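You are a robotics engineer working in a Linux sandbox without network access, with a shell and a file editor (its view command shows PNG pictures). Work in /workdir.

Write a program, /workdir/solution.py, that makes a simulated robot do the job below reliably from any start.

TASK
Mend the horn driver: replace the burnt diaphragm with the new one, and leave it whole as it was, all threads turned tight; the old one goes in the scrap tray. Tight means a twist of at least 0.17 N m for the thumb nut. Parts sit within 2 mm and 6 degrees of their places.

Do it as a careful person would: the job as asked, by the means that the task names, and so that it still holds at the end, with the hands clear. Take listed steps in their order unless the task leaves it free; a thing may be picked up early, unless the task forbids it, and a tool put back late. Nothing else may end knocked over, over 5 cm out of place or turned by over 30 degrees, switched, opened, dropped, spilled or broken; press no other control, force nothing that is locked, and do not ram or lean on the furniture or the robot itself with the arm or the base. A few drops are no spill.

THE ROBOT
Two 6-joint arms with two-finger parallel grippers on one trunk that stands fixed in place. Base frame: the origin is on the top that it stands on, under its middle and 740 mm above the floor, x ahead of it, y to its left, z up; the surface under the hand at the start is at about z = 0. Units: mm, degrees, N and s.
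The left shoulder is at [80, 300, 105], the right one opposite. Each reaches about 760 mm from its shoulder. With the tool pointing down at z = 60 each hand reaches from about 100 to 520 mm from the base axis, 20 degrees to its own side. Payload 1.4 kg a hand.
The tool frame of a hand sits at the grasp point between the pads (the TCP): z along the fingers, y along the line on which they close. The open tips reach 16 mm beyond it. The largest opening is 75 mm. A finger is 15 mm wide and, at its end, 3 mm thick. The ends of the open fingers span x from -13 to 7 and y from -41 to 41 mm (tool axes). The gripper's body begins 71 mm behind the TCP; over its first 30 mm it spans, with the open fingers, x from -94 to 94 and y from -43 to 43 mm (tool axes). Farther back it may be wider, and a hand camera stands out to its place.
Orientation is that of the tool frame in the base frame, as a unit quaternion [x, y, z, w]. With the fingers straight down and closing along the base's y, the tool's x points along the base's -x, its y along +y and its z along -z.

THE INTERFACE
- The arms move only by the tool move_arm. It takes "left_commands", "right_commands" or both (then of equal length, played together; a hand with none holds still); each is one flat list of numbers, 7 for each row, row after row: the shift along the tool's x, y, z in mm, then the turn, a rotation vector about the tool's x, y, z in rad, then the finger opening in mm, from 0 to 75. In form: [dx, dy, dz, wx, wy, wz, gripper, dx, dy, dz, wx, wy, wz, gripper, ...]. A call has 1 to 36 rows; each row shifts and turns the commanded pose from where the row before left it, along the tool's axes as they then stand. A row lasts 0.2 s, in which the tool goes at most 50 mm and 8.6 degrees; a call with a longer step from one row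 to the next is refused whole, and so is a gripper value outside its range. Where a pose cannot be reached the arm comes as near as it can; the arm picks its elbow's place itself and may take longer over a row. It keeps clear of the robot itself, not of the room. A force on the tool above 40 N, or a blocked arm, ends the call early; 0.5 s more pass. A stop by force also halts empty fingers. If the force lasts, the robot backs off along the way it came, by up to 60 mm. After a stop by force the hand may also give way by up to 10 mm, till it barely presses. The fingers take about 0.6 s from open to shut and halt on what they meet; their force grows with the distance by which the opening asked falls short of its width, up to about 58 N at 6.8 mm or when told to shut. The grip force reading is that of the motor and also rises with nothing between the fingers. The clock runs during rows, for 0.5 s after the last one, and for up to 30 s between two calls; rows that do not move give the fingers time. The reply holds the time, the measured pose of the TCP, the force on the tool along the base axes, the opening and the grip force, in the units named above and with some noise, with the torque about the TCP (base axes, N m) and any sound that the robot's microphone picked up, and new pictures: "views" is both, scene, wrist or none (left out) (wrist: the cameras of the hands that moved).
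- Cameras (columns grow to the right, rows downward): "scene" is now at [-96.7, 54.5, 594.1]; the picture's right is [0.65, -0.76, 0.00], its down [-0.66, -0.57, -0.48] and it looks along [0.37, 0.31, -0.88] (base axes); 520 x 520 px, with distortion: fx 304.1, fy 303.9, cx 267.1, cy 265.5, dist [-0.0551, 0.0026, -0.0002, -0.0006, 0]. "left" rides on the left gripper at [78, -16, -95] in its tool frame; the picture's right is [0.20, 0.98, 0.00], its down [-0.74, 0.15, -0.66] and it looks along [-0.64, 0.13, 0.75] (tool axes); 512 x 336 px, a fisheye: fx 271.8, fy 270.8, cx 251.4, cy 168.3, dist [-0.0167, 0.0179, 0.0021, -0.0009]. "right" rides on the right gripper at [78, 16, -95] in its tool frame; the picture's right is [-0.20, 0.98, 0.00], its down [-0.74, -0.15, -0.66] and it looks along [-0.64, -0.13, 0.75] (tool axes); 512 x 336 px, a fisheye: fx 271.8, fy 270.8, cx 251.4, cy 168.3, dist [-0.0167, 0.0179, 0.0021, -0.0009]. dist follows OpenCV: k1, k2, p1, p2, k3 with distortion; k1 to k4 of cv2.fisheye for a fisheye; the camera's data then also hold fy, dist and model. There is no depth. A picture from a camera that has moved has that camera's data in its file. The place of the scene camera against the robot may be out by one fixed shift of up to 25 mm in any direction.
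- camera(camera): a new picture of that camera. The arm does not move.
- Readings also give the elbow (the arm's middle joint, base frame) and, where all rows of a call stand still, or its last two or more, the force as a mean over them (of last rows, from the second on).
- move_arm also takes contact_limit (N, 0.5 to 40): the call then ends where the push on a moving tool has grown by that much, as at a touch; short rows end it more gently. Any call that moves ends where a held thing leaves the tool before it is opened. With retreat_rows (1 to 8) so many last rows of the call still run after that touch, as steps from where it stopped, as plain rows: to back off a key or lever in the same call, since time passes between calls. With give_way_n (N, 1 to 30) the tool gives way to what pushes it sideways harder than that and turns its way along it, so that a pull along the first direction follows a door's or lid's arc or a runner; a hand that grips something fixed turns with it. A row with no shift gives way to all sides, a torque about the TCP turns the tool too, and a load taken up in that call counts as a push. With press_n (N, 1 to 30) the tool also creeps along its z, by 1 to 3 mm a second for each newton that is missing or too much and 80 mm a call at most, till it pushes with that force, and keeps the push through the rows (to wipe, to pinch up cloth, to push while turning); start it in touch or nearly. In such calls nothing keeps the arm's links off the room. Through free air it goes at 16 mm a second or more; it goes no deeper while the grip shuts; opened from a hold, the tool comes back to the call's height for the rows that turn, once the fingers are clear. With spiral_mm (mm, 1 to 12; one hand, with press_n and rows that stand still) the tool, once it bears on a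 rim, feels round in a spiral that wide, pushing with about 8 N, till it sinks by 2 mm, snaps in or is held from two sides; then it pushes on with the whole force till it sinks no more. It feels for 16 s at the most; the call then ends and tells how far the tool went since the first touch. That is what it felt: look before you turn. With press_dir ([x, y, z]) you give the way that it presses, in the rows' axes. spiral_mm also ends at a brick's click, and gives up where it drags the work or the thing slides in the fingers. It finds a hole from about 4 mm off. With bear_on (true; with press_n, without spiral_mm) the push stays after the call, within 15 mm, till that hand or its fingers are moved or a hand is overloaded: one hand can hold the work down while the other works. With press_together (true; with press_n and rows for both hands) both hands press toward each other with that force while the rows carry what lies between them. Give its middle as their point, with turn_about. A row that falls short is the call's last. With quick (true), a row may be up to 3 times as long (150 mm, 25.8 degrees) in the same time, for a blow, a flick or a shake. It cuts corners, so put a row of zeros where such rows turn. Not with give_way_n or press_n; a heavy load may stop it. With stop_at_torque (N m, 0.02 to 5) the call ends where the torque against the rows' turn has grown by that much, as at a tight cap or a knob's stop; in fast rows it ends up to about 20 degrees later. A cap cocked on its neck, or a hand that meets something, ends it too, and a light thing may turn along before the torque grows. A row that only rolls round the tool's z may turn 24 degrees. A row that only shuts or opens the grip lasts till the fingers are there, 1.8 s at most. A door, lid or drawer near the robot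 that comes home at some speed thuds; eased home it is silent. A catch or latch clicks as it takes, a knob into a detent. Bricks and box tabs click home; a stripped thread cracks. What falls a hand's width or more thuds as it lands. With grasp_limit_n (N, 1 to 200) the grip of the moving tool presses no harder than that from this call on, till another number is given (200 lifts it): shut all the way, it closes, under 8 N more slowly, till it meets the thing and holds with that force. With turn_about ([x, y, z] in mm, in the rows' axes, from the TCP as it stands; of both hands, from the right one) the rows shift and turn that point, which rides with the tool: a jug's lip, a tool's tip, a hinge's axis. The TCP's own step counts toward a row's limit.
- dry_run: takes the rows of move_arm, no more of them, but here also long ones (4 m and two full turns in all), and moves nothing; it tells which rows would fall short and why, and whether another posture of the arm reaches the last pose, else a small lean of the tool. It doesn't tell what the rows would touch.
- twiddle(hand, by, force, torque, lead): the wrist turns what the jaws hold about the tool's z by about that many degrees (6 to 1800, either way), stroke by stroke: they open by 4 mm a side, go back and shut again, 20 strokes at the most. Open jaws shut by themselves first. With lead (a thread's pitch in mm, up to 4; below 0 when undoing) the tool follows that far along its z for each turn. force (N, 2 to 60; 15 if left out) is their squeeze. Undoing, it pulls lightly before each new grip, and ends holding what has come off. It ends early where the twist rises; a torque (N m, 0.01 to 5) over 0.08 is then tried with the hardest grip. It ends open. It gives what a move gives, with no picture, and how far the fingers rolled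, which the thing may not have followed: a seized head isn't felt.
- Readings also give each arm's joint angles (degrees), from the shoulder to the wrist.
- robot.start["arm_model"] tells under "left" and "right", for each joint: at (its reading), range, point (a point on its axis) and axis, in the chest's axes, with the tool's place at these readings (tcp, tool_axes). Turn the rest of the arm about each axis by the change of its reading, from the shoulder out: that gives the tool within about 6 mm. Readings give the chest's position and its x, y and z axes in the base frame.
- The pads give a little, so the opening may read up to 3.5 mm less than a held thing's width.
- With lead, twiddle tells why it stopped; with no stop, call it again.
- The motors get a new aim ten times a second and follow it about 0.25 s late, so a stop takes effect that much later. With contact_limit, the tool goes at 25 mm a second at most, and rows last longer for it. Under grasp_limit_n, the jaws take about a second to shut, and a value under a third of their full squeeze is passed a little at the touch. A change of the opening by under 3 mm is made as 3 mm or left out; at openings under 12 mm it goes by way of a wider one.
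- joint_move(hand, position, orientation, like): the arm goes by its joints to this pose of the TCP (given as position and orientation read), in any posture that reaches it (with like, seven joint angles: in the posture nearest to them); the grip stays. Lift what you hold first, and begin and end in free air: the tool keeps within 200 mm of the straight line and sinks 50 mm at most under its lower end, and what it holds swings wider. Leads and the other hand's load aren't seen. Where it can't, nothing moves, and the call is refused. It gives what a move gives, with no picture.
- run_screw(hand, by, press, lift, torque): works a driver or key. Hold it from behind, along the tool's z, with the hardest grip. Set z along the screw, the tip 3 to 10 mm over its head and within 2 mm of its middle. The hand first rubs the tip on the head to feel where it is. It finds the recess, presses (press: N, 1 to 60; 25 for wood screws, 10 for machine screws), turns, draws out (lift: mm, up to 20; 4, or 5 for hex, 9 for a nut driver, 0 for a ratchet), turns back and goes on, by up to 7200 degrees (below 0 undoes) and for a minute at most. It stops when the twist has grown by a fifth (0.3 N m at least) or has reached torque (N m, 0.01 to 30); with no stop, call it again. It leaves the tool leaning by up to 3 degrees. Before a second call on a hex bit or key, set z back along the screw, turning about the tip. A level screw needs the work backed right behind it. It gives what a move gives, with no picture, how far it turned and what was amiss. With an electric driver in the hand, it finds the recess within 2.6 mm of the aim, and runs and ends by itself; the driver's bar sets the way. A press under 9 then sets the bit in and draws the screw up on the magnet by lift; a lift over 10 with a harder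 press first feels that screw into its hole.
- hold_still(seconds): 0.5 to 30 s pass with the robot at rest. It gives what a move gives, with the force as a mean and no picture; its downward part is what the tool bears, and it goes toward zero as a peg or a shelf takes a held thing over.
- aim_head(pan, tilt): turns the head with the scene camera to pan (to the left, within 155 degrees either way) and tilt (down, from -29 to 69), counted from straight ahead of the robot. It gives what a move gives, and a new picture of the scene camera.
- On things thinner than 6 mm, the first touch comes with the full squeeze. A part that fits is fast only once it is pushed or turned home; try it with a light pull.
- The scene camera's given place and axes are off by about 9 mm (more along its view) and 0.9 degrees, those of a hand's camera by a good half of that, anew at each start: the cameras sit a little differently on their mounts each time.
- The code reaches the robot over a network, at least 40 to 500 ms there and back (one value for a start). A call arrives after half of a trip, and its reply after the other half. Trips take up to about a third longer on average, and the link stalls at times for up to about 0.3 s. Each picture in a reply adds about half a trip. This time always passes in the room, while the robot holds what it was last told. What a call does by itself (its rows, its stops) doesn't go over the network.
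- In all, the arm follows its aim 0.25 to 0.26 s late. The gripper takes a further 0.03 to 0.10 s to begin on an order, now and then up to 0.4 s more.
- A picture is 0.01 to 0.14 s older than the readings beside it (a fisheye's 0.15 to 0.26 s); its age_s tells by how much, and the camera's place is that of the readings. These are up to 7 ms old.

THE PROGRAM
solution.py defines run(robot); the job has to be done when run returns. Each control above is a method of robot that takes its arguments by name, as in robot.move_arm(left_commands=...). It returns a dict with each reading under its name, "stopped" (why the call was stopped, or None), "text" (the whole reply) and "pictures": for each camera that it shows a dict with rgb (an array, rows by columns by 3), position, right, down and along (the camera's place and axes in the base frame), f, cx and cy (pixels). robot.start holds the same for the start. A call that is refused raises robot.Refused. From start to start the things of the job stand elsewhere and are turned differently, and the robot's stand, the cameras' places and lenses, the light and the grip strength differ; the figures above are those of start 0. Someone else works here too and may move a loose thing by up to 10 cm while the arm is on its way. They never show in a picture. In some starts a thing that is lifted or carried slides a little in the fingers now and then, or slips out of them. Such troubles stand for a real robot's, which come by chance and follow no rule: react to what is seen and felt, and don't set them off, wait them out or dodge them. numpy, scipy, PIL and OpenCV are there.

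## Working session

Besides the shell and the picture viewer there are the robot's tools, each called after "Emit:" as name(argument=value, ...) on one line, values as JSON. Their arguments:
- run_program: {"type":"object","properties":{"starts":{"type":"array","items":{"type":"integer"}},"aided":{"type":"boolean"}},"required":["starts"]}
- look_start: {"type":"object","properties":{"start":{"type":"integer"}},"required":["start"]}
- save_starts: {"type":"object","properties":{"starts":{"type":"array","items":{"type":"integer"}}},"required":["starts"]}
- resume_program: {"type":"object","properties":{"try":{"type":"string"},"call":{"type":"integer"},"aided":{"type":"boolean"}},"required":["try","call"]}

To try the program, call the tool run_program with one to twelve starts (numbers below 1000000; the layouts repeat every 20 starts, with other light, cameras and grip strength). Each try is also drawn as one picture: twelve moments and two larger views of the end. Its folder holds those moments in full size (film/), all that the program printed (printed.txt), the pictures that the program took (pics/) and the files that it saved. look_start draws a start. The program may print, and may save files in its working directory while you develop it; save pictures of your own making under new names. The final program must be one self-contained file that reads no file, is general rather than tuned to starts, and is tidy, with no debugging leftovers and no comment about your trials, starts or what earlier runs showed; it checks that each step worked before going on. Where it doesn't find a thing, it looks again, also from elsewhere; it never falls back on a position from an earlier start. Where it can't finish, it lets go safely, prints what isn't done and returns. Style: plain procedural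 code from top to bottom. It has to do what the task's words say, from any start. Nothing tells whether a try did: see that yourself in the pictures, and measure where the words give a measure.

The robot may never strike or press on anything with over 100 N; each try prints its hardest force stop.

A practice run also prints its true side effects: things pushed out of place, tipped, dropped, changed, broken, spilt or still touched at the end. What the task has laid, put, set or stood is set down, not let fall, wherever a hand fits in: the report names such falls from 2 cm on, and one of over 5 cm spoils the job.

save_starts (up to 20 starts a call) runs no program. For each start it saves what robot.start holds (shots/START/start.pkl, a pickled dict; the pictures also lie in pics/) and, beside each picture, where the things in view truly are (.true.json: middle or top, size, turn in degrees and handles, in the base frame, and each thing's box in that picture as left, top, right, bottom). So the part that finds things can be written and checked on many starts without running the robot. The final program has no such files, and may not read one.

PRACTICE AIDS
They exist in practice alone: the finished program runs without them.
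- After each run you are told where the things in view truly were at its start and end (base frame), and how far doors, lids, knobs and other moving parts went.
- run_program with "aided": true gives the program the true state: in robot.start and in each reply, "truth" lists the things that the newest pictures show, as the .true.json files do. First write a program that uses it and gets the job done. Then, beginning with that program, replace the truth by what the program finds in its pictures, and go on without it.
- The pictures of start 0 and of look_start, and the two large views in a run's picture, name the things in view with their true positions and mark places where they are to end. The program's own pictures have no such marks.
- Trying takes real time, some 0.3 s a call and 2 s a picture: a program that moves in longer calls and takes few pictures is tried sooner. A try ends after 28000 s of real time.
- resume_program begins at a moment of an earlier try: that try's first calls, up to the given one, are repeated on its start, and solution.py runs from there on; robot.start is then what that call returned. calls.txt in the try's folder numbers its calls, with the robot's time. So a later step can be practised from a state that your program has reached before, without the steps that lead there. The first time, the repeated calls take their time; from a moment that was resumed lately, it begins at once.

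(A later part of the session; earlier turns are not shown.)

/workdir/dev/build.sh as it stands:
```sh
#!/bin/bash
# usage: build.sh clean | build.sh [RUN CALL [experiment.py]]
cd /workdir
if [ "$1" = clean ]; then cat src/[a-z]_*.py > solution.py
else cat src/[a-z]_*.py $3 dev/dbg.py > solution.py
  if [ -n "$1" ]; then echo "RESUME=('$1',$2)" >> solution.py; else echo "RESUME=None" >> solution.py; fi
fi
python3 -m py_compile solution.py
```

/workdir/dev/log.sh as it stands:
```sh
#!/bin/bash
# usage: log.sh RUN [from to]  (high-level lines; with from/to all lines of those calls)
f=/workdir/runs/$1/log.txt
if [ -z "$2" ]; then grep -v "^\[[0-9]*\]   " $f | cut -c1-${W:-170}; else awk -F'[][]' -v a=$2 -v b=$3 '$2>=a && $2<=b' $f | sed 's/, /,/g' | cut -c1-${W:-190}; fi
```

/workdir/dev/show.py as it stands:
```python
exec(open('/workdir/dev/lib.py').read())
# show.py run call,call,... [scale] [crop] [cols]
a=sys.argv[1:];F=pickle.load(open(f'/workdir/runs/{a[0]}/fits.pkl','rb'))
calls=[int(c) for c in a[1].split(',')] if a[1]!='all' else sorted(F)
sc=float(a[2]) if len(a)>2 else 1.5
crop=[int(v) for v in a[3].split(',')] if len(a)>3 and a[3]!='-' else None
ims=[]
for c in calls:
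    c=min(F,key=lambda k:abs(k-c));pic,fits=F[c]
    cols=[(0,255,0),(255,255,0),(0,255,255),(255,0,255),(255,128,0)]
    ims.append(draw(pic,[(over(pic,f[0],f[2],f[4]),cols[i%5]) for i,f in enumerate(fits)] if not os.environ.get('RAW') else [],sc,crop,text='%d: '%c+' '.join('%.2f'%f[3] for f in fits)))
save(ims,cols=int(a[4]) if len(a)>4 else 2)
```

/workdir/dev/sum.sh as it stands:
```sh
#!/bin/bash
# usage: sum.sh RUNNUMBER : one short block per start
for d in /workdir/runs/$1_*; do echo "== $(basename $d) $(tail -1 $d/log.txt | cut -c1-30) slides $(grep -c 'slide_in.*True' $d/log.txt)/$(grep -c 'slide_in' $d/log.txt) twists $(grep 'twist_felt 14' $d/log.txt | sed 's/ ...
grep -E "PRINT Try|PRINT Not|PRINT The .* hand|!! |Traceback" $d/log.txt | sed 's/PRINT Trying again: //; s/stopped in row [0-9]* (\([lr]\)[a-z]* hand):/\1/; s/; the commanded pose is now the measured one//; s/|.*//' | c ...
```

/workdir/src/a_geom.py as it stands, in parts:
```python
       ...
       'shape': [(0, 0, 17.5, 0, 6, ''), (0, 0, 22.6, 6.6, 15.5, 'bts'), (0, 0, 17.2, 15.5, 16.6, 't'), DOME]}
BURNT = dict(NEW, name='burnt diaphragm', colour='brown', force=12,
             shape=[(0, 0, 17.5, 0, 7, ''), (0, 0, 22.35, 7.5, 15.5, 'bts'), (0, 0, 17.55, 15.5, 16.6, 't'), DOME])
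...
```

```bash
cd /workdir && for s in 1046 1051 1052 1053 1054 1056 1058; do awk '/==== STEP scrap/{p=1} /==== STEP fit_part new/{p=0} p' runs/026_start$s/log.txt | grep -E "<put_down|<part_in|PRINT|<attempt" | tail -4 | sed 's/left//; s/burnt diaphragm//; s/, /,/g' | cut -c1-60 | tr '\n' ' '; echo; done; dev/sum.sh 026 0 | grep == | cut -c1-150
```

```text
[350] <put_down  [252.6,275.5,53.3]/180 -> False [383] <put_down  [252.6,278.5,53.3]/180 -> True [387] <part_in   -> [257.0,277.4,20.5]/1 [388] <attempt scrap  -> True 
[1376] <put_down  [255.2,265.7,43.0]/180 -> True [1379] <part_in   -> [256.6,266.9,21.0]/0 [1380] <attempt scrap  -> True 
[273] <part_in   -> [281.5,352.8,67.3]/0 [302] <put_down  [260.6,465.8,43.5]/180 -> True [306] <part_in   -> [261.6,467.3,18.4]/0 [307] <attempt scrap  -> True 
[315] <put_down  [251.4,260.1,42.1]/179 -> True [318] <part_in   -> [254.4,260.7,21.1]/0 [319] <attempt scrap  -> True 
[390] <put_down  [254.6,235.7,43.0]/180 -> True [393] <part_in   -> [256.4,236.8,23.0]/0 [394] <attempt scrap  -> True 
[310] <put_down  [256.2,461.5,42.0]/180 -> True [314] <part_in   -> [256.2,462.4,21.5]/0 [315] <attempt scrap  -> True 
[366] <put_down  [254.4,456.1,44.3]/179 -> True [370] <part_in   -> [254.8,457.6,18.6]/1 [371] <attempt scrap  -> True 
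== 026_start1031 [377] real time 1140.03 slides 0/0 twists 
== 026_start1035 [801] real time 3733.73 slides 0/0 twists 
== 026_start1046 [871] real time 2402.34 slides 3/3 twists 0.27,0.34 0.31,0.41 -0.0,-0.0 0.26,0.33 
== 026_start1050 [403] real time 924.56 slides 0/0 twists 
== 026_start1051 [1917] real time 4608.38 slides 3/3 twists 0.26,0.31 0.31,0.3 0.26,0.33 
== 026_start1052 [664] real time 2043.37 slides 3/3 twists [623] <twist_felt 14 0.04 -> [0.23, 0.38] 0.19,0.35 0.26,0.41 
== 026_start1053 [815] real time 2116.3 slides 3/3 twists 0.29,0.36 0.26,0.33 [812] <twist_felt 14 0.03 -> [0.33, 0.4] 
== 026_start1054 [919] real time 2554.63 slides 4/4 twists 0.26,0.36 0.34,0.38 [916] <twist_felt 14 0.02 -> [0.27, 0.34] 
== 026_start1055 [2705] real time 6622.82 slides 0/0 twists 
== 026_start1056 [676] real time 1870.52 slides 3/3 twists 0.26,0.34 0.24,0.41 [673] <twist_felt 14 0.03 -> [0.33, 0.37] 
== 026_start1057 [369] real time 979.72 slides 0/0 twists 
== 026_start1058 [721] real time 2020.14 slides 3/3 twists 0.27,0.28 [700] <twist_felt 14 0.04 -> [0.25, 0.34] 0.24,0.33 
```

```bash
cd /workdir && W=150 dev/log.sh 026_start1054 368 392 | grep -v "  \. .* 0.0,0.0,0.0" | cut -c1-150 | head -30; grep "<tray_in\|<find_driver" runs/026_start1054/log.txt | head -4 | cut -c1-140
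```

```text
[368]   . move l 1 [4.0,-0.3,2.1] 0 g60 conta=9.0 t 664.7 [277.0,77.3,94.9] F [1.1,-0.7,0.3] M [-0.04,0.03,-0.02] w 60.5 0.1 j [61.5,0.0]  
[369]   . move l 1 [3.0,-0.3,1.7] 0 g60 conta=9.0 t 665.8 [273.5,80.6,90.6] F [0.6,-0.4,0.7] M [0.01,-0.03,0.02] w 60.5 0.1 j [61.5,0.0]  
[370]   . move l 1 [-2.4,0.1,-1.9] 0 g60 conta=9.0 t 666.9 [272.4,81.7,90.7] F [-2.0,2.0,-1.4] M [-0.02,0.02,-0.01] w 60.5 0.0 j [61.9,0.0]  
[371]   . move l 1 [-3.9,0.1,-1.6] 0 g60 conta=9.0 t 667.9 [275.1,79.9,91.9] F [-1.0,-0.6,-0.5] M [0.0,0.02,0.01] w 60.5 0.1 j [61.5,-0.1]  
[372]   . move l 2 [0.0,0.0,0.0] 0 g0 grasp=12 t 670.6 [275.7,79.5,92.3] F [-0.1,0.5,0.0] M [0.02,0.01,-0.01] w 44.0 11.2 j [61.6,-0.2]  
[372] <take_hold burnt diaphragm [278.1,76.6,62.0]/0 -> None [0.19,-0.02,23.61] pitch 0.17 tcp [278.75,76.95,85.61]
[373]   . move l 1 [0.0,0.0,0.0] 0 g0 views=wrist t 671.8 [275.7,79.5,92.3] F [0.9,0.7,-0.3] M [0.02,0.02,-0.01] w 44.0 11.0 j [61.6,-0.2]  
[373]   fit n=4 q 0.84 d [-0.3,0.2,0.8] [-0.6,-0.2,-0.0]
[373] hold [0.4,-0.1,22.8]/179
[374]   . move l 3 [-5.3,1.1,-49.2] 0 g0  t 673.6 [274.3,81.1,136.4] F [-0.1,1.0,-1.7] M [0.01,-0.03,-0.01] w 44.0 11.0 j [72.1,-0.2]  
[374]   truth ['burnt di 284,105,116 t1 y-90']
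[375]   . move l 7 [114.3,134.0,-17.1] -28 g0  t 675.9 [261.8,255.8,143.1] F [0.4,-0.8,0.6] M [0.01,0.02,-0.03] w 44.0 11.2 j [73.2,-5.0]  
[375]   truth ['burnt di 262,261,124 t1 y-62']
[376]   . move l 1 [0.0,0.0,0.0] 0 g0 views=wrist t 676.9 [261.7,256.0,143.1] F [0.1,-0.6,0.3] M [0.01,0.02,-0.01] w 44.0 11.1 j [73.2,-5.0]  
[376] <tray_in [183.4,248.4,239.0]/138 [257.05,238.61,0.0] -> [245.1,235.6,0.0]/0
[376] <best_release left [245.1,235.6,20.0]/0 -> [245.6,235.6,43.0]/180
[377]   . move l 2 [15.8,-3.9,17.8] -10 g0  t 678.7 [247.6,255.9,123.2] F [1.2,-1.8,0.8] M [-0.03,0.01,-0.07] w 44.0 11.4 j [69.7,4.2]  
[377]   truth ['burnt di 248,261,104 t1 y-52']
[378]   . move l 1 [0.0,0.0,0.0] 0 g0 views=wrist t 679.8 [247.5,255.9,123.0] F [1.9,-0.6,0.9] M [0.01,0.01,-0.03] w 44.0 11.2 j [69.7,4.2]  
[378] <tray_in [168.4,234.3,220.2]/138 [245.05,235.61,0.0] -> [254.1,235.6,0.0]/0
[378] <best_release left [254.1,235.6,20.0]/0 -> [254.6,235.7,43.0]/180
[379]   . move l 2 [-5.7,2.5,36.0] -7 g0  t 681.6 [259.0,256.3,90.2] F [0.2,-0.5,0.1] M [0.01,0.05,-0.04] w 44.0 11.2 j [61.1,10.3]  
[379]   truth ['burnt di 259,261,71 t1 y-45']
[380]   . move l 1 [0.0,0.0,0.0] 0 g0 views=wrist t 682.7 [258.9,256.4,90.1] F [0.3,-0.2,0.8] M [0.01,0.0,-0.04] w 44.0 10.9 j [61.1,10.2]  
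[380] <tray_in [178.1,223.0,185.7]/138 [254.05,235.61,0.0] -> [254.1,232.6,0.0]/0
[381]   . move l 2 [3.7,0.8,27.8] 0 g0  t 684.2 [259.8,258.2,62.7] F [-1.2,0.2,1.1] M [-0.01,0.02,0.01] w 44.0 11.4 j [54.8,10.3]  
[381]   truth ['burnt di 260,262,44 t1 y-44']
[382]   . move l 1 [0.0,0.0,0.0] 0 g0 views=wrist t 685.3 [259.7,258.3,62.6] F [-0.5,-0.2,0.6] M [-0.02,-0.01,0.0] w 44.0 11.3 j [54.8,10.3]  
[382]   fit n=4 q 0.8 d [-0.1,-0.0,-0.0] [0.2,0.5,-0.0]
[383]   . move l 1 [0.9,-1.2,6.5] 0 g0  t 686.6 [259.9,257.8,55.7] F [1.1,0.3,1.1] M [0.0,0.04,0.0] w 44.0 11.6 j [53.6,10.5]  
[12] <tray_in [-45.4, -4.9, 617.9]/136 [278.05, 76.61, 0.0] -> [257.1, 238.6, 0.0]/0
[12] <tray_in [214.7, 120.6, 250.2]/149 [278.05, 76.61, 0.0] -> [248.1, 229.6, 0.0]/0
[12] <find_driver -> None
[376] <tray_in [183.4, 248.4, 239.0]/138 [257.05, 238.61, 0.0] -> [245.1, 235.6, 0.0]/0
```

```bash
cd /workdir && dev/build.sh && python3 dev/lint.py; rm -rf dev/src_027; cp -r src dev/src_027
```

```text
unused [] long []
```

Emit:
run_program(starts=[1057,1060,1061,1062,1063,1064,1065,1066,1067,1068,1069,1031], aided=true)

```text
start 1057: the program ran to its end; ended at 1938 s after 1171 calls; force stops 0; side effects: none; picture: runs/027_start1057/film.png
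truly, at the start (base frame, mm): new diaphragm middle [318.0, 89.0, 27.0], turned -85.0 degrees; driver back cap middle [271.0, 305.0, 80.0], turned -90.0 degrees; thumb nut middle [229.0, 305.0, 86.0], turned -90.0 degrees; thumb nut middle [313.0, 257.0, 86.0], turned -90.0 degrees; thumb nut middle [313.0, 353.0, 86.0], turned -90.0 degrees; scrap tray inside top [255.0, 460.0, 20.0], turned -90.0 degrees; yellow patch lead middle [370.0, -300.0, 3.0]; horn driver magnet middle [285.0, 305.0, 49.0], turned -90.0 degrees; yellow patch plug middle [413.0, -194.0, 7.0], turned 0.0 degrees; yellow patch plug middle [327.0, -194.0, 7.0], turned 0.0 degrees; driver board middle [315.0, 210.0, 12.0], turned -90.0 degrees; blue patch plug middle [288.0, -194.0, 7.0], turned 0.0 degrees; blue patch lead middle [245.0, -300.0, 3.0]; scrap tray middle [255.0, 460.0, 29.0], turned -90.0 degrees; blue patch plug middle [202.0, -194.0, 7.0], turned 0.0 degrees; driver leaflet middle [583.0, 493.0, 133.0], turned -90.0 degrees
truly, at the end (base frame, mm): driver back cap middle [271.0, 304.0, 79.0], turned -90.0 degrees; thumb nut middle [229.0, 305.0, 86.0], turned -18.0 degrees; thumb nut middle [313.0, 256.0, 86.0], turned -88.0 degrees; thumb nut middle [313.0, 353.0, 86.0], turned 151.0 degrees; burnt diaphragm middle [255.0, 461.0, 31.0], turned -7.0 degrees; scrap tray inside top [254.0, 464.0, 20.0], turned -93.0 degrees; yellow patch lead middle [370.0, -300.0, 3.0]; horn driver magnet middle [285.0, 305.0, 49.0], turned -90.0 degrees; yellow patch plug middle [413.0, -194.0, 7.0], turned 0.0 degrees; driver board middle [315.0, 210.0, 12.0], turned -90.0 degrees; yellow patch plug middle [327.0, -194.0, 7.0], turned 0.0 degrees; blue patch plug middle [288.0, -194.0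, 7.0], turned 0.0 degrees; blue patch lead middle [245.0, -300.0, 3.0]; blue patch plug middle [202.0, -194.0, 7.0], turned 0.0 degrees; scrap tray middle [254.0, 464.0, 29.0], turned -93.0 degrees; driver leaflet middle [584.0, 493.0, 133.0], turned -90.0 degrees
The horn driver is mended.

start 1060: the program ran to its end; ended at 1331 s after 824 calls; force stops 0; side effects: none; picture: runs/027_start1060/film.png
truly, at the start (base frame, mm): new diaphragm middle [170.0, 98.0, 18.0], turned 153.0 degrees; driver back cap middle [271.0, 305.0, 80.0], turned -90.0 degrees; thumb nut middle [229.0, 305.0, 86.0], turned -90.0 degrees; thumb nut middle [313.0, 257.0, 86.0], turned -90.0 degrees; thumb nut middle [313.0, 353.0, 86.0], turned -90.0 degrees; scrap tray inside top [255.0, 460.0, 20.0], turned -90.0 degrees; yellow patch lead middle [370.0, -300.0, 3.0]; horn driver magnet middle [285.0, 305.0, 49.0], turned -90.0 degrees; yellow patch plug middle [413.0, -194.0, 7.0], turned 0.0 degrees; driver board middle [315.0, 210.0, 12.0], turned -90.0 degrees; yellow patch plug middle [327.0, -194.0, 7.0], turned 0.0 degrees; blue patch plug middle [288.0, -194.0, 7.0], turned 0.0 degrees; blue patch lead middle [245.0, -300.0, 3.0]; scrap tray middle [255.0, 460.0, 29.0], turned -90.0 degrees; blue patch plug middle [202.0, -194.0, 7.0], turned 0.0 degrees; driver leaflet middle [587.0, 500.0, 133.0], turned -87.0 degrees
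truly, at the end (base frame, mm): driver back cap middle [271.0, 306.0, 79.0], turned -90.0 degrees; thumb nut middle [229.0, 305.0, 86.0], turned -170.0 degrees; thumb nut middle [313.0, 256.0, 86.0], turned -25.0 degrees; thumb nut middle [313.0, 353.0, 86.0], turned 45.0 degrees; burnt diaphragm middle [254.0, 457.0, 31.0], turned -101.0 degrees; scrap tray inside top [255.0, 460.0, 20.0], turned -90.0 degrees; yellow patch lead middle [370.0, -300.0, 3.0]; horn driver magnet middle [285.0, 305.0, 49.0], turned -90.0 degrees; yellow patch plug middle [413.0, -194.0, 7.0], turned 0.0 degrees; yellow patch plug middle [327.0, -194.0, 7.0], turned 0.0 degrees; driver board middle [315.0, 210.0, 12.0], turned -90.0 degrees; blue patch plug middle [288.0, -194.0, 7.0], turned 0.0 degrees; blue patch lead middle [245.0, -300.0, 3.0]; blue patch plug middle [202.0, -194.0, 7.0], turned 0.0 degrees; scrap tray middle [255.0, 460.0, 29.0], turned -90.0 degrees; driver leaflet middle [587.0, 500.0, 133.0], turned -87.0 degrees
The horn driver is mended.

start 1061: the program ran to its end; ended at 1464 s after 1014 calls; force stops 0; side effects: none; picture: runs/027_start1061/film.png
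truly, at the start (base frame, mm): new diaphragm middle [193.0, -156.0, 27.0], turned -21.0 degrees; driver back cap middle [271.0, 105.0, 80.0], turned -90.0 degrees; thumb nut middle [229.0, 105.0, 86.0], turned -90.0 degrees; thumb nut middle [313.0, 57.0, 86.0], turned -90.0 degrees; thumb nut middle [313.0, 153.0, 86.0], turned -90.0 degrees; scrap tray inside top [255.0, 260.0, 20.0], turned -90.0 degrees; yellow patch plug middle [413.0, -394.0, 7.0], turned 0.0 degrees; green patch plug middle [413.0, 414.0, 7.0], turned 180.0 degrees; yellow patch plug middle [327.0, -394.0, 7.0], turned 0.0 degrees; scrap tray middle [255.0, 260.0, 29.0], turned -90.0 degrees; driver leaflet middle [584.0, 318.0, 133.0], turned -88.0 degrees; green patch plug middle [327.0, 414.0, 7.0], turned -180.0 degrees; blue patch plug middle [288.0, -394.0, 7.0], turned 0.0 degrees; red patch plug middle [288.0, 414.0, 7.0], turned 180.0 degrees; horn driver magnet middle [285.0, 105.0, 49.0], turned -90.0 degrees; yellow patch lead middle [370.0, -500.0, 3.0]
truly, at the end (base frame, mm): driver back cap middle [271.0, 106.0, 79.0], turned -90.0 degrees; thumb nut middle [229.0, 105.0, 86.0], turned 18.0 degrees; thumb nut middle [313.0, 57.0, 86.0], turned -97.0 degrees; thumb nut middle [313.0, 154.0, 86.0], turned 141.0 degrees; burnt diaphragm middle [257.0, 259.0, 31.0], turned -46.0 degrees; scrap tray inside top [255.0, 260.0, 20.0], turned -90.0 degrees; yellow patch plug middle [413.0, -394.0, 7.0], turned 0.0 degrees; yellow patch plug middle [327.0, -394.0, 7.0], turned 0.0 degrees; scrap tray middle [255.0, 260.0, 29.0], turned -90.0 degrees; green patch plug middle [413.0, 414.0, 7.0], turned 180.0 degrees; driver leaflet middle [586.0, 318.0, 133.0], turned -87.0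 degrees; blue patch plug middle [288.0, -394.0, 7.0], turned 0.0 degrees; green patch plug middle [327.0, 414.0, 7.0], turned -180.0 degrees; red patch plug middle [288.0, 414.0, 7.0], turned 180.0 degrees; horn driver magnet middle [285.0, 105.0, 49.0], turned -90.0 degrees; yellow patch lead middle [370.0, -500.0, 3.0]
The horn driver is mended.

start 1062: the program ran to its end; ended at 817 s after 599 calls; force stops 0; side effects: hd burnt was dropped, not set down; picture: runs/027_start1062/film.png
truly, at the start (base frame, mm): new diaphragm middle [290.0, -211.0, 27.0], turned 120.0 degrees; driver back cap middle [271.0, 105.0, 80.0], turned -90.0 degrees; thumb nut middle [229.0, 105.0, 86.0], turned -90.0 degrees; thumb nut middle [313.0, 57.0, 86.0], turned -90.0 degrees; thumb nut middle [313.0, 153.0, 86.0], turned -90.0 degrees; scrap tray inside top [255.0, 260.0, 20.0], turned -90.0 degrees; yellow patch plug middle [413.0, -394.0, 7.0], turned 0.0 degrees; green patch plug middle [413.0, 414.0, 7.0], turned 180.0 degrees; scrap tray middle [255.0, 260.0, 29.0], turned -90.0 degrees; yellow patch plug middle [327.0, -394.0, 7.0], turned 0.0 degrees; driver leaflet middle [571.0, 351.0, 133.0], turned -89.0 degrees; green patch plug middle [327.0, 414.0, 7.0], turned -180.0 degrees; blue patch plug middle [288.0, -394.0, 7.0], turned 0.0 degrees; red patch plug middle [288.0, 414.0, 7.0], turned 180.0 degrees; horn driver magnet middle [285.0, 105.0, 49.0], turned -90.0 degrees; yellow patch lead middle [370.0, -500.0, 3.0]
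truly, at the end (base frame, mm): new diaphragm middle [255.0, -34.0, 27.0], turned 90.0 degrees; driver back cap middle [370.0, 180.0, 28.0], turned -120.0 degrees; thumb nut middle [230.0, 18.0, 29.0], turned -45.0 degrees; thumb nut middle [317.0, -1.0, 29.0], turned -68.0 degrees; thumb nut middle [366.0, 230.0, 29.0], turned -29.0 degrees; burnt diaphragm middle [199.0, 299.0, 34.0], turned 139.0 degrees; scrap tray inside top [260.0, 259.0, 20.0], turned -92.0 degrees; yellow patch plug middle [413.0, -394.0, 7.0], turned 0.0 degrees; green patch plug middle [413.0, 414.0, 7.0], turned 180.0 degrees; driver leaflet middle [571.0, 351.0, 133.0], turned -89.0 degrees; yellow patch plug middle [327.0, -394.0, 7.0], turned 0.0 degrees; scrap tray middle [260.0, 259.0, 29.0], turned -92.0 degrees; green patch plug middle [327.0, 414.0, 7.0], turned -180.0 degrees; blue patch plug middle [288.0, -394.0, 7.0], turned 0.0 degrees; red patch plug middle [288.0, 414.0, 7.0], turned 180.0 degrees; yellow patch lead middle [370.0, -500.0, 3.0]
Not done: lay the burnt diaphragm in the scrap tra

start 1063: the program ran to its end; ended at 1392 s after 889 calls; force stops 0; side effects: none; picture: runs/027_start1063/film.png
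truly, at the start (base frame, mm): new diaphragm middle [288.0, -214.0, 27.0], turned -30.0 degrees; driver back cap middle [271.0, 105.0, 80.0], turned -90.0 degrees; thumb nut middle [229.0, 105.0, 86.0], turned -90.0 degrees; thumb nut middle [313.0, 57.0, 86.0], turned -90.0 degrees; thumb nut middle [313.0, 153.0, 86.0], turned -90.0 degrees; scrap tray inside top [255.0, 260.0, 20.0], turned -90.0 degrees; yellow patch plug middle [413.0, -394.0, 7.0], turned 0.0 degrees; green patch plug middle [413.0, 414.0, 7.0], turned 180.0 degrees; yellow patch plug middle [327.0, -394.0, 7.0], turned 0.0 degrees; scrap tray middle [255.0, 260.0, 29.0], turned -90.0 degrees; green patch plug middle [327.0, 414.0, 7.0], turned -180.0 degrees; driver leaflet middle [585.0, 263.0, 133.0], turned -85.0 degrees; blue patch plug middle [288.0, -394.0, 7.0], turned 0.0 degrees; red patch plug middle [288.0, 414.0, 7.0], turned 180.0 degrees; horn driver magnet middle [285.0, 105.0, 49.0], turned -90.0 degrees; yellow patch lead middle [370.0, -500.0, 3.0]
truly, at the end (base frame, mm): driver back cap middle [271.0, 104.0, 79.0], turned -89.0 degrees; thumb nut middle [229.0, 105.0, 86.0], turned -166.0 degrees; thumb nut middle [313.0, 56.0, 86.0], turned 89.0 degrees; thumb nut middle [313.0, 153.0, 86.0], turned 115.0 degrees; burnt diaphragm middle [259.0, 261.0, 31.0], turned -45.0 degrees; scrap tray inside top [255.0, 260.0, 20.0], turned -90.0 degrees; yellow patch plug middle [413.0, -394.0, 7.0], turned 0.0 degrees; scrap tray middle [255.0, 260.0, 29.0], turned -90.0 degrees; yellow patch plug middle [327.0, -394.0, 7.0], turned 0.0 degrees; green patch plug middle [413.0, 414.0, 7.0], turned 180.0 degrees; driver leaflet middle [585.0, 263.0, 133.0], turned -85.0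 degrees; green patch plug middle [327.0, 414.0, 7.0], turned -180.0 degrees; blue patch plug middle [288.0, -394.0, 7.0], turned 0.0 degrees; red patch plug middle [288.0, 414.0, 7.0], turned 180.0 degrees; horn driver magnet middle [285.0, 105.0, 49.0], turned -90.0 degrees; yellow patch lead middle [370.0, -500.0, 3.0]
The horn driver is mended.

start 1064: the program ran to its end; ended at 335 s after 442 calls; force stops 0; side effects: none; picture: runs/027_start1064/film.png
truly, at the start (base frame, mm): new diaphragm middle [287.0, 85.0, 27.0], turned -7.0 degrees; driver back cap middle [271.0, 305.0, 80.0], turned -90.0 degrees; thumb nut middle [229.0, 305.0, 86.0], turned -90.0 degrees; thumb nut middle [313.0, 257.0, 86.0], turned -90.0 degrees; thumb nut middle [313.0, 353.0, 86.0], turned -90.0 degrees; scrap tray inside top [255.0, 460.0, 20.0], turned -90.0 degrees; yellow patch lead middle [370.0, -300.0, 3.0]; horn driver magnet middle [285.0, 305.0, 49.0], turned -90.0 degrees; yellow patch plug middle [413.0, -194.0, 7.0], turned 0.0 degrees; driver board middle [315.0, 210.0, 12.0], turned -90.0 degrees; yellow patch plug middle [327.0, -194.0, 7.0], turned 0.0 degrees; blue patch plug middle [288.0, -194.0, 7.0], turned 0.0 degrees; blue patch lead middle [245.0, -300.0, 3.0]; driver leaflet middle [579.0, 446.0, 133.0], turned -90.0 degrees; scrap tray middle [255.0, 460.0, 29.0], turned -90.0 degrees; blue patch plug middle [202.0, -194.0, 7.0], turned 0.0 degrees
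truly, at the end (base frame, mm): new diaphragm middle [287.0, 85.0, 27.0], turned -7.0 degrees; driver back cap middle [271.0, 305.0, 80.0], turned -90.0 degrees; thumb nut middle [106.0, 384.0, 12.0], turned -173.0 degrees; thumb nut middle [313.0, 257.0, 86.0], turned -90.0 degrees; thumb nut middle [313.0, 354.0, 86.0], turned -90.0 degrees; scrap tray inside top [255.0, 469.0, 20.0], turned -93.0 degrees; yellow patch lead middle [370.0, -300.0, 3.0]; horn driver magnet middle [285.0, 305.0, 49.0], turned -90.0 degrees; yellow patch plug middle [413.0, -194.0, 7.0], turned 0.0 degrees; yellow patch plug middle [327.0, -194.0, 7.0], turned 0.0 degrees; driver board middle [315.0, 210.0, 12.0], turned -90.0 degrees; blue patch plug middle [288.0, -194.0, 7.0], turned 0.0 degrees; blue patch lead middle [245.0, -300.0, 3.0]; driver leaflet middle [579.0, 446.0, 133.0], turned -90.0 degrees; blue patch plug middle [202.0, -194.0, 7.0], turned 0.0 degrees; scrap tray middle [255.0, 469.0, 29.0], turned -93.0 degrees
Not done: take off thumb nut 1; take off thumb nut

start 1065: the program ran to its end; ended at 1144 s after 665 calls; force stops 0; side effects: hd burnt was dropped, not set down; picture: runs/027_start1065/film.png
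truly, at the start (base frame, mm): new diaphragm middle [202.0, 170.0, 27.0], turned 171.0 degrees; driver back cap middle [271.0, 305.0, 80.0], turned -90.0 degrees; thumb nut middle [229.0, 305.0, 86.0], turned -90.0 degrees; thumb nut middle [313.0, 257.0, 86.0], turned -90.0 degrees; thumb nut middle [313.0, 353.0, 86.0], turned -90.0 degrees; scrap tray inside top [255.0, 460.0, 20.0], turned -90.0 degrees; yellow patch lead middle [370.0, -300.0, 3.0]; horn driver magnet middle [285.0, 305.0, 49.0], turned -90.0 degrees; yellow patch plug middle [413.0, -194.0, 7.0], turned 0.0 degrees; driver board middle [315.0, 210.0, 12.0], turned -90.0 degrees; yellow patch plug middle [327.0, -194.0, 7.0], turned 0.0 degrees; blue patch plug middle [288.0, -194.0, 7.0], turned 0.0 degrees; blue patch lead middle [245.0, -300.0, 3.0]; driver leaflet middle [579.0, 431.0, 133.0], turned -87.0 degrees; scrap tray middle [255.0, 460.0, 29.0], turned -90.0 degrees; blue patch plug middle [202.0, -194.0, 7.0], turned 0.0 degrees
truly, at the end (base frame, mm): driver back cap middle [270.0, 305.0, 79.0], turned -89.0 degrees; thumb nut middle [229.0, 305.0, 86.0], turned -125.0 degrees; thumb nut middle [313.0, 256.0, 86.0], turned 51.0 degrees; thumb nut middle [313.0, 353.0, 86.0], turned -31.0 degrees; burnt diaphragm middle [262.0, 468.0, 31.0], turned 176.0 degrees; scrap tray inside top [255.0, 460.0, 20.0], turned -90.0 degrees; yellow patch lead middle [370.0, -300.0, 3.0]; horn driver magnet middle [285.0, 305.0, 49.0], turned -90.0 degrees; yellow patch plug middle [413.0, -194.0, 7.0], turned 0.0 degrees; driver board middle [315.0, 210.0, 12.0], turned -90.0 degrees; yellow patch plug middle [327.0, -194.0, 7.0], turned 0.0 degrees; blue patch plug middle [288.0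, -194.0, 7.0], turned 0.0 degrees; blue patch lead middle [245.0, -300.0, 3.0]; driver leaflet middle [579.0, 431.0, 133.0], turned -87.0 degrees; blue patch plug middle [202.0, -194.0, 7.0], turned 0.0 degrees; scrap tray middle [255.0, 460.0, 29.0], turned -90.0 degrees
The horn driver is mended.

start 1066: the program ran to its end; ended at 1199 s after 674 calls; force stops 0; side effects: none; picture: runs/027_start1066/film.png
truly, at the start (base frame, mm): new diaphragm middle [285.0, -211.0, 27.0], turned 16.0 degrees; driver back cap middle [271.0, 105.0, 80.0], turned -90.0 degrees; thumb nut middle [229.0, 105.0, 86.0], turned -90.0 degrees; thumb nut middle [313.0, 57.0, 86.0], turned -90.0 degrees; thumb nut middle [313.0, 153.0, 86.0], turned -90.0 degrees; scrap tray inside top [255.0, 260.0, 20.0], turned -90.0 degrees; yellow patch plug middle [413.0, -394.0, 7.0], turned 0.0 degrees; green patch plug middle [413.0, 414.0, 7.0], turned 180.0 degrees; yellow patch plug middle [327.0, -394.0, 7.0], turned 0.0 degrees; scrap tray middle [255.0, 260.0, 29.0], turned -90.0 degrees; driver leaflet middle [580.0, 329.0, 133.0], turned -87.0 degrees; green patch plug middle [327.0, 414.0, 7.0], turned -180.0 degrees; blue patch plug middle [288.0, -394.0, 7.0], turned 0.0 degrees; red patch plug middle [288.0, 414.0, 7.0], turned 180.0 degrees; horn driver magnet middle [285.0, 105.0, 49.0], turned -90.0 degrees; yellow patch lead middle [370.0, -500.0, 3.0]
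truly, at the end (base frame, mm): driver back cap middle [270.0, 106.0, 79.0], turned -90.0 degrees; thumb nut middle [229.0, 105.0, 86.0], turned 23.0 degrees; thumb nut middle [313.0, 57.0, 86.0], turned 28.0 degrees; thumb nut middle [313.0, 154.0, 86.0], turned 60.0 degrees; burnt diaphragm middle [258.0, 257.0, 31.0], turned -44.0 degrees; scrap tray inside top [255.0, 260.0, 20.0], turned -90.0 degrees; yellow patch plug middle [413.0, -394.0, 7.0], turned 0.0 degrees; scrap tray middle [255.0, 260.0, 29.0], turned -90.0 degrees; green patch plug middle [413.0, 414.0, 7.0], turned 180.0 degrees; yellow patch plug middle [327.0, -394.0, 7.0], turned 0.0 degrees; driver leaflet middle [580.0, 329.0, 133.0], turned -87.0 degrees; green patch plug middle [327.0, 414.0, 7.0], turned -180.0 degrees; blue patch plug middle [288.0, -394.0, 7.0], turned 0.0 degrees; red patch plug middle [288.0, 414.0, 7.0], turned 180.0 degrees; horn driver magnet middle [285.0, 105.0, 49.0], turned -90.0 degrees; yellow patch lead middle [370.0, -500.0, 3.0]
The horn driver is mended.

start 1067: the program ran to its end; ended at 1215 s after 736 calls; force stops 0; side effects: none; picture: runs/027_start1067/film.png
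truly, at the start (base frame, mm): new diaphragm middle [304.0, 76.0, 27.0], turned 54.0 degrees; driver back cap middle [271.0, 305.0, 80.0], turned -90.0 degrees; thumb nut middle [229.0, 305.0, 86.0], turned -90.0 degrees; thumb nut middle [313.0, 257.0, 86.0], turned -90.0 degrees; thumb nut middle [313.0, 353.0, 86.0], turned -90.0 degrees; scrap tray inside top [255.0, 460.0, 20.0], turned -90.0 degrees; yellow patch lead middle [370.0, -300.0, 3.0]; horn driver magnet middle [285.0, 305.0, 49.0], turned -90.0 degrees; yellow patch plug middle [413.0, -194.0, 7.0], turned 0.0 degrees; driver board middle [315.0, 210.0, 12.0], turned -90.0 degrees; yellow patch plug middle [327.0, -194.0, 7.0], turned 0.0 degrees; blue patch plug middle [288.0, -194.0, 7.0], turned 0.0 degrees; blue patch lead middle [245.0, -300.0, 3.0]; scrap tray middle [255.0, 460.0, 29.0], turned -90.0 degrees; blue patch plug middle [202.0, -194.0, 7.0], turned 0.0 degrees; driver leaflet middle [584.0, 483.0, 133.0], turned -85.0 degrees
truly, at the end (base frame, mm): driver back cap middle [270.0, 306.0, 79.0], turned -90.0 degrees; thumb nut middle [229.0, 305.0, 86.0], turned 24.0 degrees; thumb nut middle [313.0, 256.0, 86.0], turned 129.0 degrees; thumb nut middle [313.0, 353.0, 86.0], turned 151.0 degrees; burnt diaphragm middle [258.0, 458.0, 31.0], turned -90.0 degrees; scrap tray inside top [255.0, 460.0, 20.0], turned -90.0 degrees; yellow patch lead middle [370.0, -300.0, 3.0]; horn driver magnet middle [285.0, 305.0, 49.0], turned -90.0 degrees; yellow patch plug middle [413.0, -194.0, 7.0], turned 0.0 degrees; yellow patch plug middle [327.0, -194.0, 7.0], turned 0.0 degrees; driver board middle [315.0, 210.0, 12.0], turned -90.0 degrees; blue patch plug middle [288.0, -194.0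, 7.0], turned 0.0 degrees; blue patch lead middle [245.0, -300.0, 3.0]; scrap tray middle [255.0, 460.0, 29.0], turned -90.0 degrees; blue patch plug middle [202.0, -194.0, 7.0], turned 0.0 degrees; driver leaflet middle [584.0, 483.0, 133.0], turned -85.0 degrees
The horn driver is mended.

start 1068: the program ran to its end; ended at 3149 s after 913 calls; force stops 0; side effects: none; picture: runs/027_start1068/film.png
truly, at the start (base frame, mm): new diaphragm middle [188.0, -216.0, 27.0], turned 76.0 degrees; driver back cap middle [271.0, 105.0, 80.0], turned -90.0 degrees; thumb nut middle [229.0, 105.0, 86.0], turned -90.0 degrees; thumb nut middle [313.0, 57.0, 86.0], turned -90.0 degrees; thumb nut middle [313.0, 153.0, 86.0], turned -90.0 degrees; scrap tray inside top [255.0, 260.0, 20.0], turned -90.0 degrees; yellow patch plug middle [413.0, -394.0, 7.0], turned 0.0 degrees; green patch plug middle [413.0, 414.0, 7.0], turned 180.0 degrees; driver leaflet middle [570.0, 325.0, 133.0], turned -87.0 degrees; yellow patch plug middle [327.0, -394.0, 7.0], turned 0.0 degrees; scrap tray middle [255.0, 260.0, 29.0], turned -90.0 degrees; green patch plug middle [327.0, 414.0, 7.0], turned -180.0 degrees; blue patch plug middle [288.0, -394.0, 7.0], turned 0.0 degrees; red patch plug middle [288.0, 414.0, 7.0], turned 180.0 degrees; horn driver magnet middle [285.0, 105.0, 49.0], turned -90.0 degrees; yellow patch lead middle [370.0, -500.0, 3.0]
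truly, at the end (base frame, mm): new diaphragm middle [234.0, -20.0, 27.0], turned 46.0 degrees; driver back cap middle [419.0, 198.0, 28.0], turned -43.0 degrees; thumb nut middle [295.0, -5.0, 29.0], turned -69.0 degrees; thumb nut middle [226.0, -75.0, 29.0], turned -131.0 degrees; thumb nut middle [365.0, 232.0, 29.0], turned -62.0 degrees; burnt diaphragm middle [285.0, 105.0, 73.0], turned -90.0 degrees; scrap tray inside top [255.0, 260.0, 20.0], turned -90.0 degrees; yellow patch plug middle [413.0, -394.0, 7.0], turned 0.0 degrees; driver leaflet middle [570.0, 325.0, 133.0], turned -87.0 degrees; yellow patch plug middle [327.0, -394.0, 7.0], turned 0.0 degrees; scrap tray middle [255.0, 260.0, 29.0], turned -90.0 degrees; blue patch plug middle [288.0, -394.0, 7.0], turned 0.0 degrees; horn driver magnet middle [285.0, 105.0, 49.0], turned -90.0 degrees; yellow patch lead middle [370.0, -500.0, 3.0]; blue patch plug middle [202.0, -394.0, 7.0], turned 0.0 degrees; blue patch lead middle [245.0, -500.0, 3.0]
Not done: take off the back cap; lay the burnt dia

start 1069: the program ran to its end; ended at 1277 s after 563 calls; force stops 0; side effects: hd nut1 on the floor; picture: runs/027_start1069/film.png
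truly, at the start (base frame, mm): new diaphragm middle [266.0, 102.0, 27.0], turned -140.0 degrees; driver back cap middle [271.0, 305.0, 80.0], turned -90.0 degrees; thumb nut middle [229.0, 305.0, 86.0], turned -90.0 degrees; thumb nut middle [313.0, 257.0, 86.0], turned -90.0 degrees; thumb nut middle [313.0, 353.0, 86.0], turned -90.0 degrees; scrap tray inside top [255.0, 460.0, 20.0], turned -90.0 degrees; yellow patch lead middle [370.0, -300.0, 3.0]; horn driver magnet middle [285.0, 305.0, 49.0], turned -90.0 degrees; yellow patch plug middle [413.0, -194.0, 7.0], turned 0.0 degrees; driver board middle [315.0, 210.0, 12.0], turned -90.0 degrees; yellow patch plug middle [327.0, -194.0, 7.0], turned 0.0 degrees; blue patch plug middle [288.0, -194.0, 7.0], turned 0.0 degrees; blue patch lead middle [245.0, -300.0, 3.0]; scrap tray middle [255.0, 460.0, 29.0], turned -90.0 degrees; blue patch plug middle [202.0, -194.0, 7.0], turned 0.0 degrees; driver leaflet middle [577.0, 511.0, 133.0], turned -86.0 degrees
truly, at the end (base frame, mm): new diaphragm middle [266.0, 102.0, 27.0], turned -140.0 degrees; driver back cap middle [271.0, 305.0, 80.0], turned -90.0 degrees; thumb nut middle [234.0, 214.0, 29.0], turned -104.0 degrees; thumb nut middle [356.0, 388.0, 29.0], turned -68.0 degrees; yellow patch lead middle [370.0, -300.0, 3.0]; horn driver magnet middle [285.0, 305.0, 49.0], turned -90.0 degrees; yellow patch plug middle [413.0, -194.0, 7.0], turned 0.0 degrees; driver board middle [315.0, 210.0, 12.0], turned -90.0 degrees; yellow patch plug middle [327.0, -194.0, 7.0], turned 0.0 degrees; blue patch plug middle [288.0, -194.0, 7.0], turned 0.0 degrees; blue patch lead middle [245.0, -300.0, 3.0]; blue patch plug middle [202.0, -194.0, 7.0], turned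 0.0 degrees; driver leaflet middle [577.0, 511.0, 133.0], turned -86.0 degrees
Not done: take off thumb nut 3; take off the back

start 1031: the program ran to its end; ended at 1325 s after 791 calls; force stops 0; side effects: hd burnt was dropped, not set down; picture: runs/027_start1031/film.png
truly, at the start (base frame, mm): new diaphragm middle [307.0, -202.0, 27.0], turned 131.0 degrees; driver back cap middle [271.0, 105.0, 80.0], turned -90.0 degrees; thumb nut middle [229.0, 105.0, 86.0], turned -90.0 degrees; thumb nut middle [313.0, 57.0, 86.0], turned -90.0 degrees; thumb nut middle [313.0, 153.0, 86.0], turned -90.0 degrees; scrap tray inside top [255.0, 260.0, 20.0], turned -90.0 degrees; yellow patch plug middle [413.0, -394.0, 7.0], turned 0.0 degrees; green patch plug middle [413.0, 414.0, 7.0], turned 180.0 degrees; yellow patch plug middle [327.0, -394.0, 7.0], turned 0.0 degrees; scrap tray middle [255.0, 260.0, 29.0], turned -90.0 degrees; driver leaflet middle [571.0, 344.0, 133.0], turned -88.0 degrees; green patch plug middle [327.0, 414.0, 7.0], turned -180.0 degrees; blue patch plug middle [288.0, -394.0, 7.0], turned 0.0 degrees; red patch plug middle [288.0, 414.0, 7.0], turned 180.0 degrees; horn driver magnet middle [285.0, 105.0, 49.0], turned -90.0 degrees; yellow patch lead middle [370.0, -500.0, 3.0]
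truly, at the end (base frame, mm): driver back cap middle [271.0, 106.0, 79.0], turned -90.0 degrees; thumb nut middle [229.0, 105.0, 86.0], turned 19.0 degrees; thumb nut middle [313.0, 57.0, 86.0], turned 26.0 degrees; thumb nut middle [313.0, 154.0, 86.0], turned -46.0 degrees; burnt diaphragm middle [257.0, 256.0, 31.0], turned -81.0 degrees; scrap tray inside top [255.0, 260.0, 20.0], turned -90.0 degrees; yellow patch plug middle [413.0, -394.0, 7.0], turned 0.0 degrees; yellow patch plug middle [327.0, -394.0, 7.0], turned 0.0 degrees; scrap tray middle [255.0, 260.0, 29.0], turned -90.0 degrees; driver leaflet middle [571.0, 344.0, 133.0], turned -88.0 degrees; green patch plug middle [413.0, 414.0, 7.0], turned 180.0 degrees; blue patch plug middle [288.0, -394.0, 7.0], turned 0.0 degrees; green patch plug middle [327.0, 414.0, 7.0], turned -180.0 degrees; red patch plug middle [288.0, 414.0, 7.0], turned 180.0 degrees; horn driver magnet middle [285.0, 105.0, 49.0], turned -90.0 degrees; yellow patch lead middle [370.0, -500.0, 3.0]
The horn driver is mended.
```

```bash
cd /workdir; for s in 1031 1062 1065; do echo "=== $s"; python3 dev/rec.py 027_start$s | sed 's/stopped in row [0-9]* (hand): //g; s/the force on the tool changed by as much as was asked; the com/TOUCH/g; s/<tray_in [^|]*| [0-9]* //g' | grep -o "[0-9]* T\[[^]]*burnt.*" | cut -c1-1500; done;  python3 dev/rec.py 027_start1068 | grep -o "[0-9]* T\[[^]]*driver b.*" | cut -c1-300; python3 dev/rec.py 027_start1064 | cut -c1-500;  python3 dev/rec.py 027_start1069 | cut -c1-900
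```

```text
=== 1031
307 T['burnt di 257,256,31 t0 y-81'] | 307 ** the burnt slipped out of the fingers | 310 in burnt>[257,264,19]/1 | 311 <attempt scrap burnt>True | 326 T['new diap 265,54,79 t0 y109'] | 326 ** the new slipped out of the fingers | 329 in new>[264,61,68]/0 | 329 grasp new [264,61,68]/0 grip [0,315,0] | 337 hold p0 | 355 <bring_to_seat new 0>True | 360 <attempt fit_part new>True | 376 T['driver b 291,107,94 t13 y-73','new diap 285,105,73 t0 y111'] | 376 ** the back cap slipped out of the fingers | 379 in back cap>[299,121,82]/12 | 379 grasp back cap [299,121,82]/12 grip [0,-28,12] | 398 hold p3 | 422 <bring_to_seat back cap 0>True | 427 <attempt fit_part back cap>True | 455 ** the nut slipped out of the fingers | 456 T['nut 353,18,29 t0 y-50'] | 459 in nut>[351,25,17]/1 | 459 grasp nut [351,25,17]/1 grip [0,330,0] | 473 hold p1 | 495 <slide_in nut goal>True | 495 <bring_to_seat nut 105>True | 527 <attempt screw_on nut>True | 557 T['nut 386,73,94 t1 y-94'] | 557 ** the nut slipped out of the fingers | 561 in nut>[385,84,17]/1 | 561 grasp nut [385,84,17]/1 grip [0,15,0] | 574 hold p1 | 595 <slide_in nut goal>True | 595 <bring_to_seat nut 105>True | 627 <attempt screw_on nut>True
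=== 1062
412 T['burnt di 196,299,36 t129 y133'] | 412 ** the burnt slipped out of the fingers | 415 in burnt>None | 417 in burnt>[203,284,37]/100 | 419 in burnt>[200,291,29]/159 | 420 in burnt>[201,292,26]/170 | 422 grasp burnt [201,292,26]/170 grip [0,494,-20] | 426 ** the burnt is not where it was | 429 in burnt>[197,295,24]/142 | 430 in burnt>[201,291,26]/163 | 432 grasp burnt [201,291,26]/163 grip [0,454,20] | 439 !! TOUCH | 439 ** the hand does not get down to the burnt | 443 in burnt>[198,294,23]/145 | 444 in burnt>[195,294,25]/144 | 446 grasp burnt [195,294,25]/144 grip [2,0,20] | 457 ** the hand does not get down to the burnt | 461 in burnt>[202,292,26]/169 | 462 in burnt>[201,291,29]/160 | 464 grasp burnt [201,291,29]/160 grip [0,465,37] | 467 ** the burnt is not where it was | 470 in burnt>[201,294,28]/169 | 471 in burnt>[200,291,29]/164 | 473 grasp burnt [200,291,29]/164 grip [0,454,37] | 476 ** the burnt is not where it was | 480 in burnt>[201,291,28]/161 | 481 in burnt>[201,293,27]/169 | 483 grasp burnt [201,293,27]/169 grip [0,142,-20] | 486 ** the burnt is not where it was | 489 in burnt>[200,290,26]/157 | 490 in burnt>[201,291,27]/163 | 492 grasp burnt [201,291,27]/163 grip [0,465,20] | 496 ** the burnt is not where it was | 499 in burnt>[200,291,27]/158 | 500 in burnt>[200,291,28]/162 | 502 grasp burnt [200,291,28]/162 grip [0,465,37] | 505 ** the burnt is not where it was | 508 in burnt>[202,293,27]/172 | 509 in burnt>[201,291,27]/159 | 511 grasp burnt [201,291,27]/1
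=== 1065
229 T['burnt di 262,468,31 t180 y176'] | 229 ** the burnt slipped out of the fingers | 232 in burnt>[259,472,20]/1 | 233 <attempt scrap burnt>True | 320 T['scrap tr 255,460,29 t0 y-90','nut 369,267,29 t0 y-28'] | 320 ** the nut slipped out of the fingers | 323 in nut>[366,271,16]/0 | 323 grasp nut [366,271,16]/0 grip [0,0,0] | 335 hold p1 | 356 <slide_in nut goal>True | 356 <bring_to_seat nut 105>True | 387 <attempt screw_on nut>True | 406 T['nut 376,351,28 t90 y-159'] | 406 ** the nut slipped out of the fingers | 409 in nut>[377,341,30]/90 | 411 in nut>[378,342,29]/89 | 411 grasp nut [378,342,29]/89 grip [2,180,-20] | 422 hold p69 | 439 put T['nut 390,295,28 t90 y0'] | 444 in nut>[389,311,29]/90 | 444 grasp nut [389,311,29]/90 grip [2,180,-42] | 453 hold p48 | 477 put T['nut 390,264,29 t0 y-120'] | 483 in nut>[389,269,17]/0 | 483 grasp nut [389,269,17]/0 grip [0,15,0] | 493 hold p1 | 516 <slide_in nut goal>True | 516 <bring_to_seat nut 105>True | 549 <attempt screw_on nut>True
460 T['driver b 419,198,28 t180 y-43'] | 460 ** the back cap slipped out of the fingers | 463 in back cap>None.................... | 510 ** the back cap was not found | 513 in back cap>None..................... | 562 ** the back cap was not found | 565 in back cap>None.................... | 611 ** t
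47 T['scrap tr 255,469,29 t0 y-93','nut 149,385,14 t98 y10'] | 47 ** the nut slipped out of the fingers | 51 in nut>None................... | 100 in nut>[98,393,30]/92 | 103 in nut>[99,399,11]/90 | 103 grasp nut [99,399,11]/90 grip None | 103 ** the hand cannot reach the nut | 105 in nut>[99,399,11]/90 | 105 grasp nut [99,399,11]/90 grip None | 105 ** the hand cannot reach the nut | 107 in nut>[99,399,11]/90 | 107 grasp nut [99,399,11]/90 grip None | 107 ** the hand cannot reach the nut | 109 in
159 T['nut 518,196,12 t90 y154'] | 159 ** the nut slipped out of the fingers | 161 !! None heard: thud | 163 in nut>None.................. | 204 ** the nut was not found | 206 in nut>None................... | 249 ** the nut was not found | 251 in nut>None................... | 294 ** the nut was not found | 296 in nut>None.................. | 337 ** the nut was not found | 339 in nut>None.................. | 380 ** the nut was not found | 382 in nut>None................... | 425 ** the nut was not found | 427 in nut>None................... | 470 ** the nut was not found | 472 in nut>None................... | 515 ** the nut was not found | 517 in nut>None.................. | 558 ** the nut was not found | 558 <attempt take_off nut>False | 559 PRINT Not done: take off nut 3; take off the back cap; lay the burnt in the scrap tray; fi | 559 real time 1700
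```

```bash
cd /workdir && RAW=1 python3 dev/show.py 027_start1062 420,426,430,436 2 130,0,400,200 2
```

```text
(no output)
```

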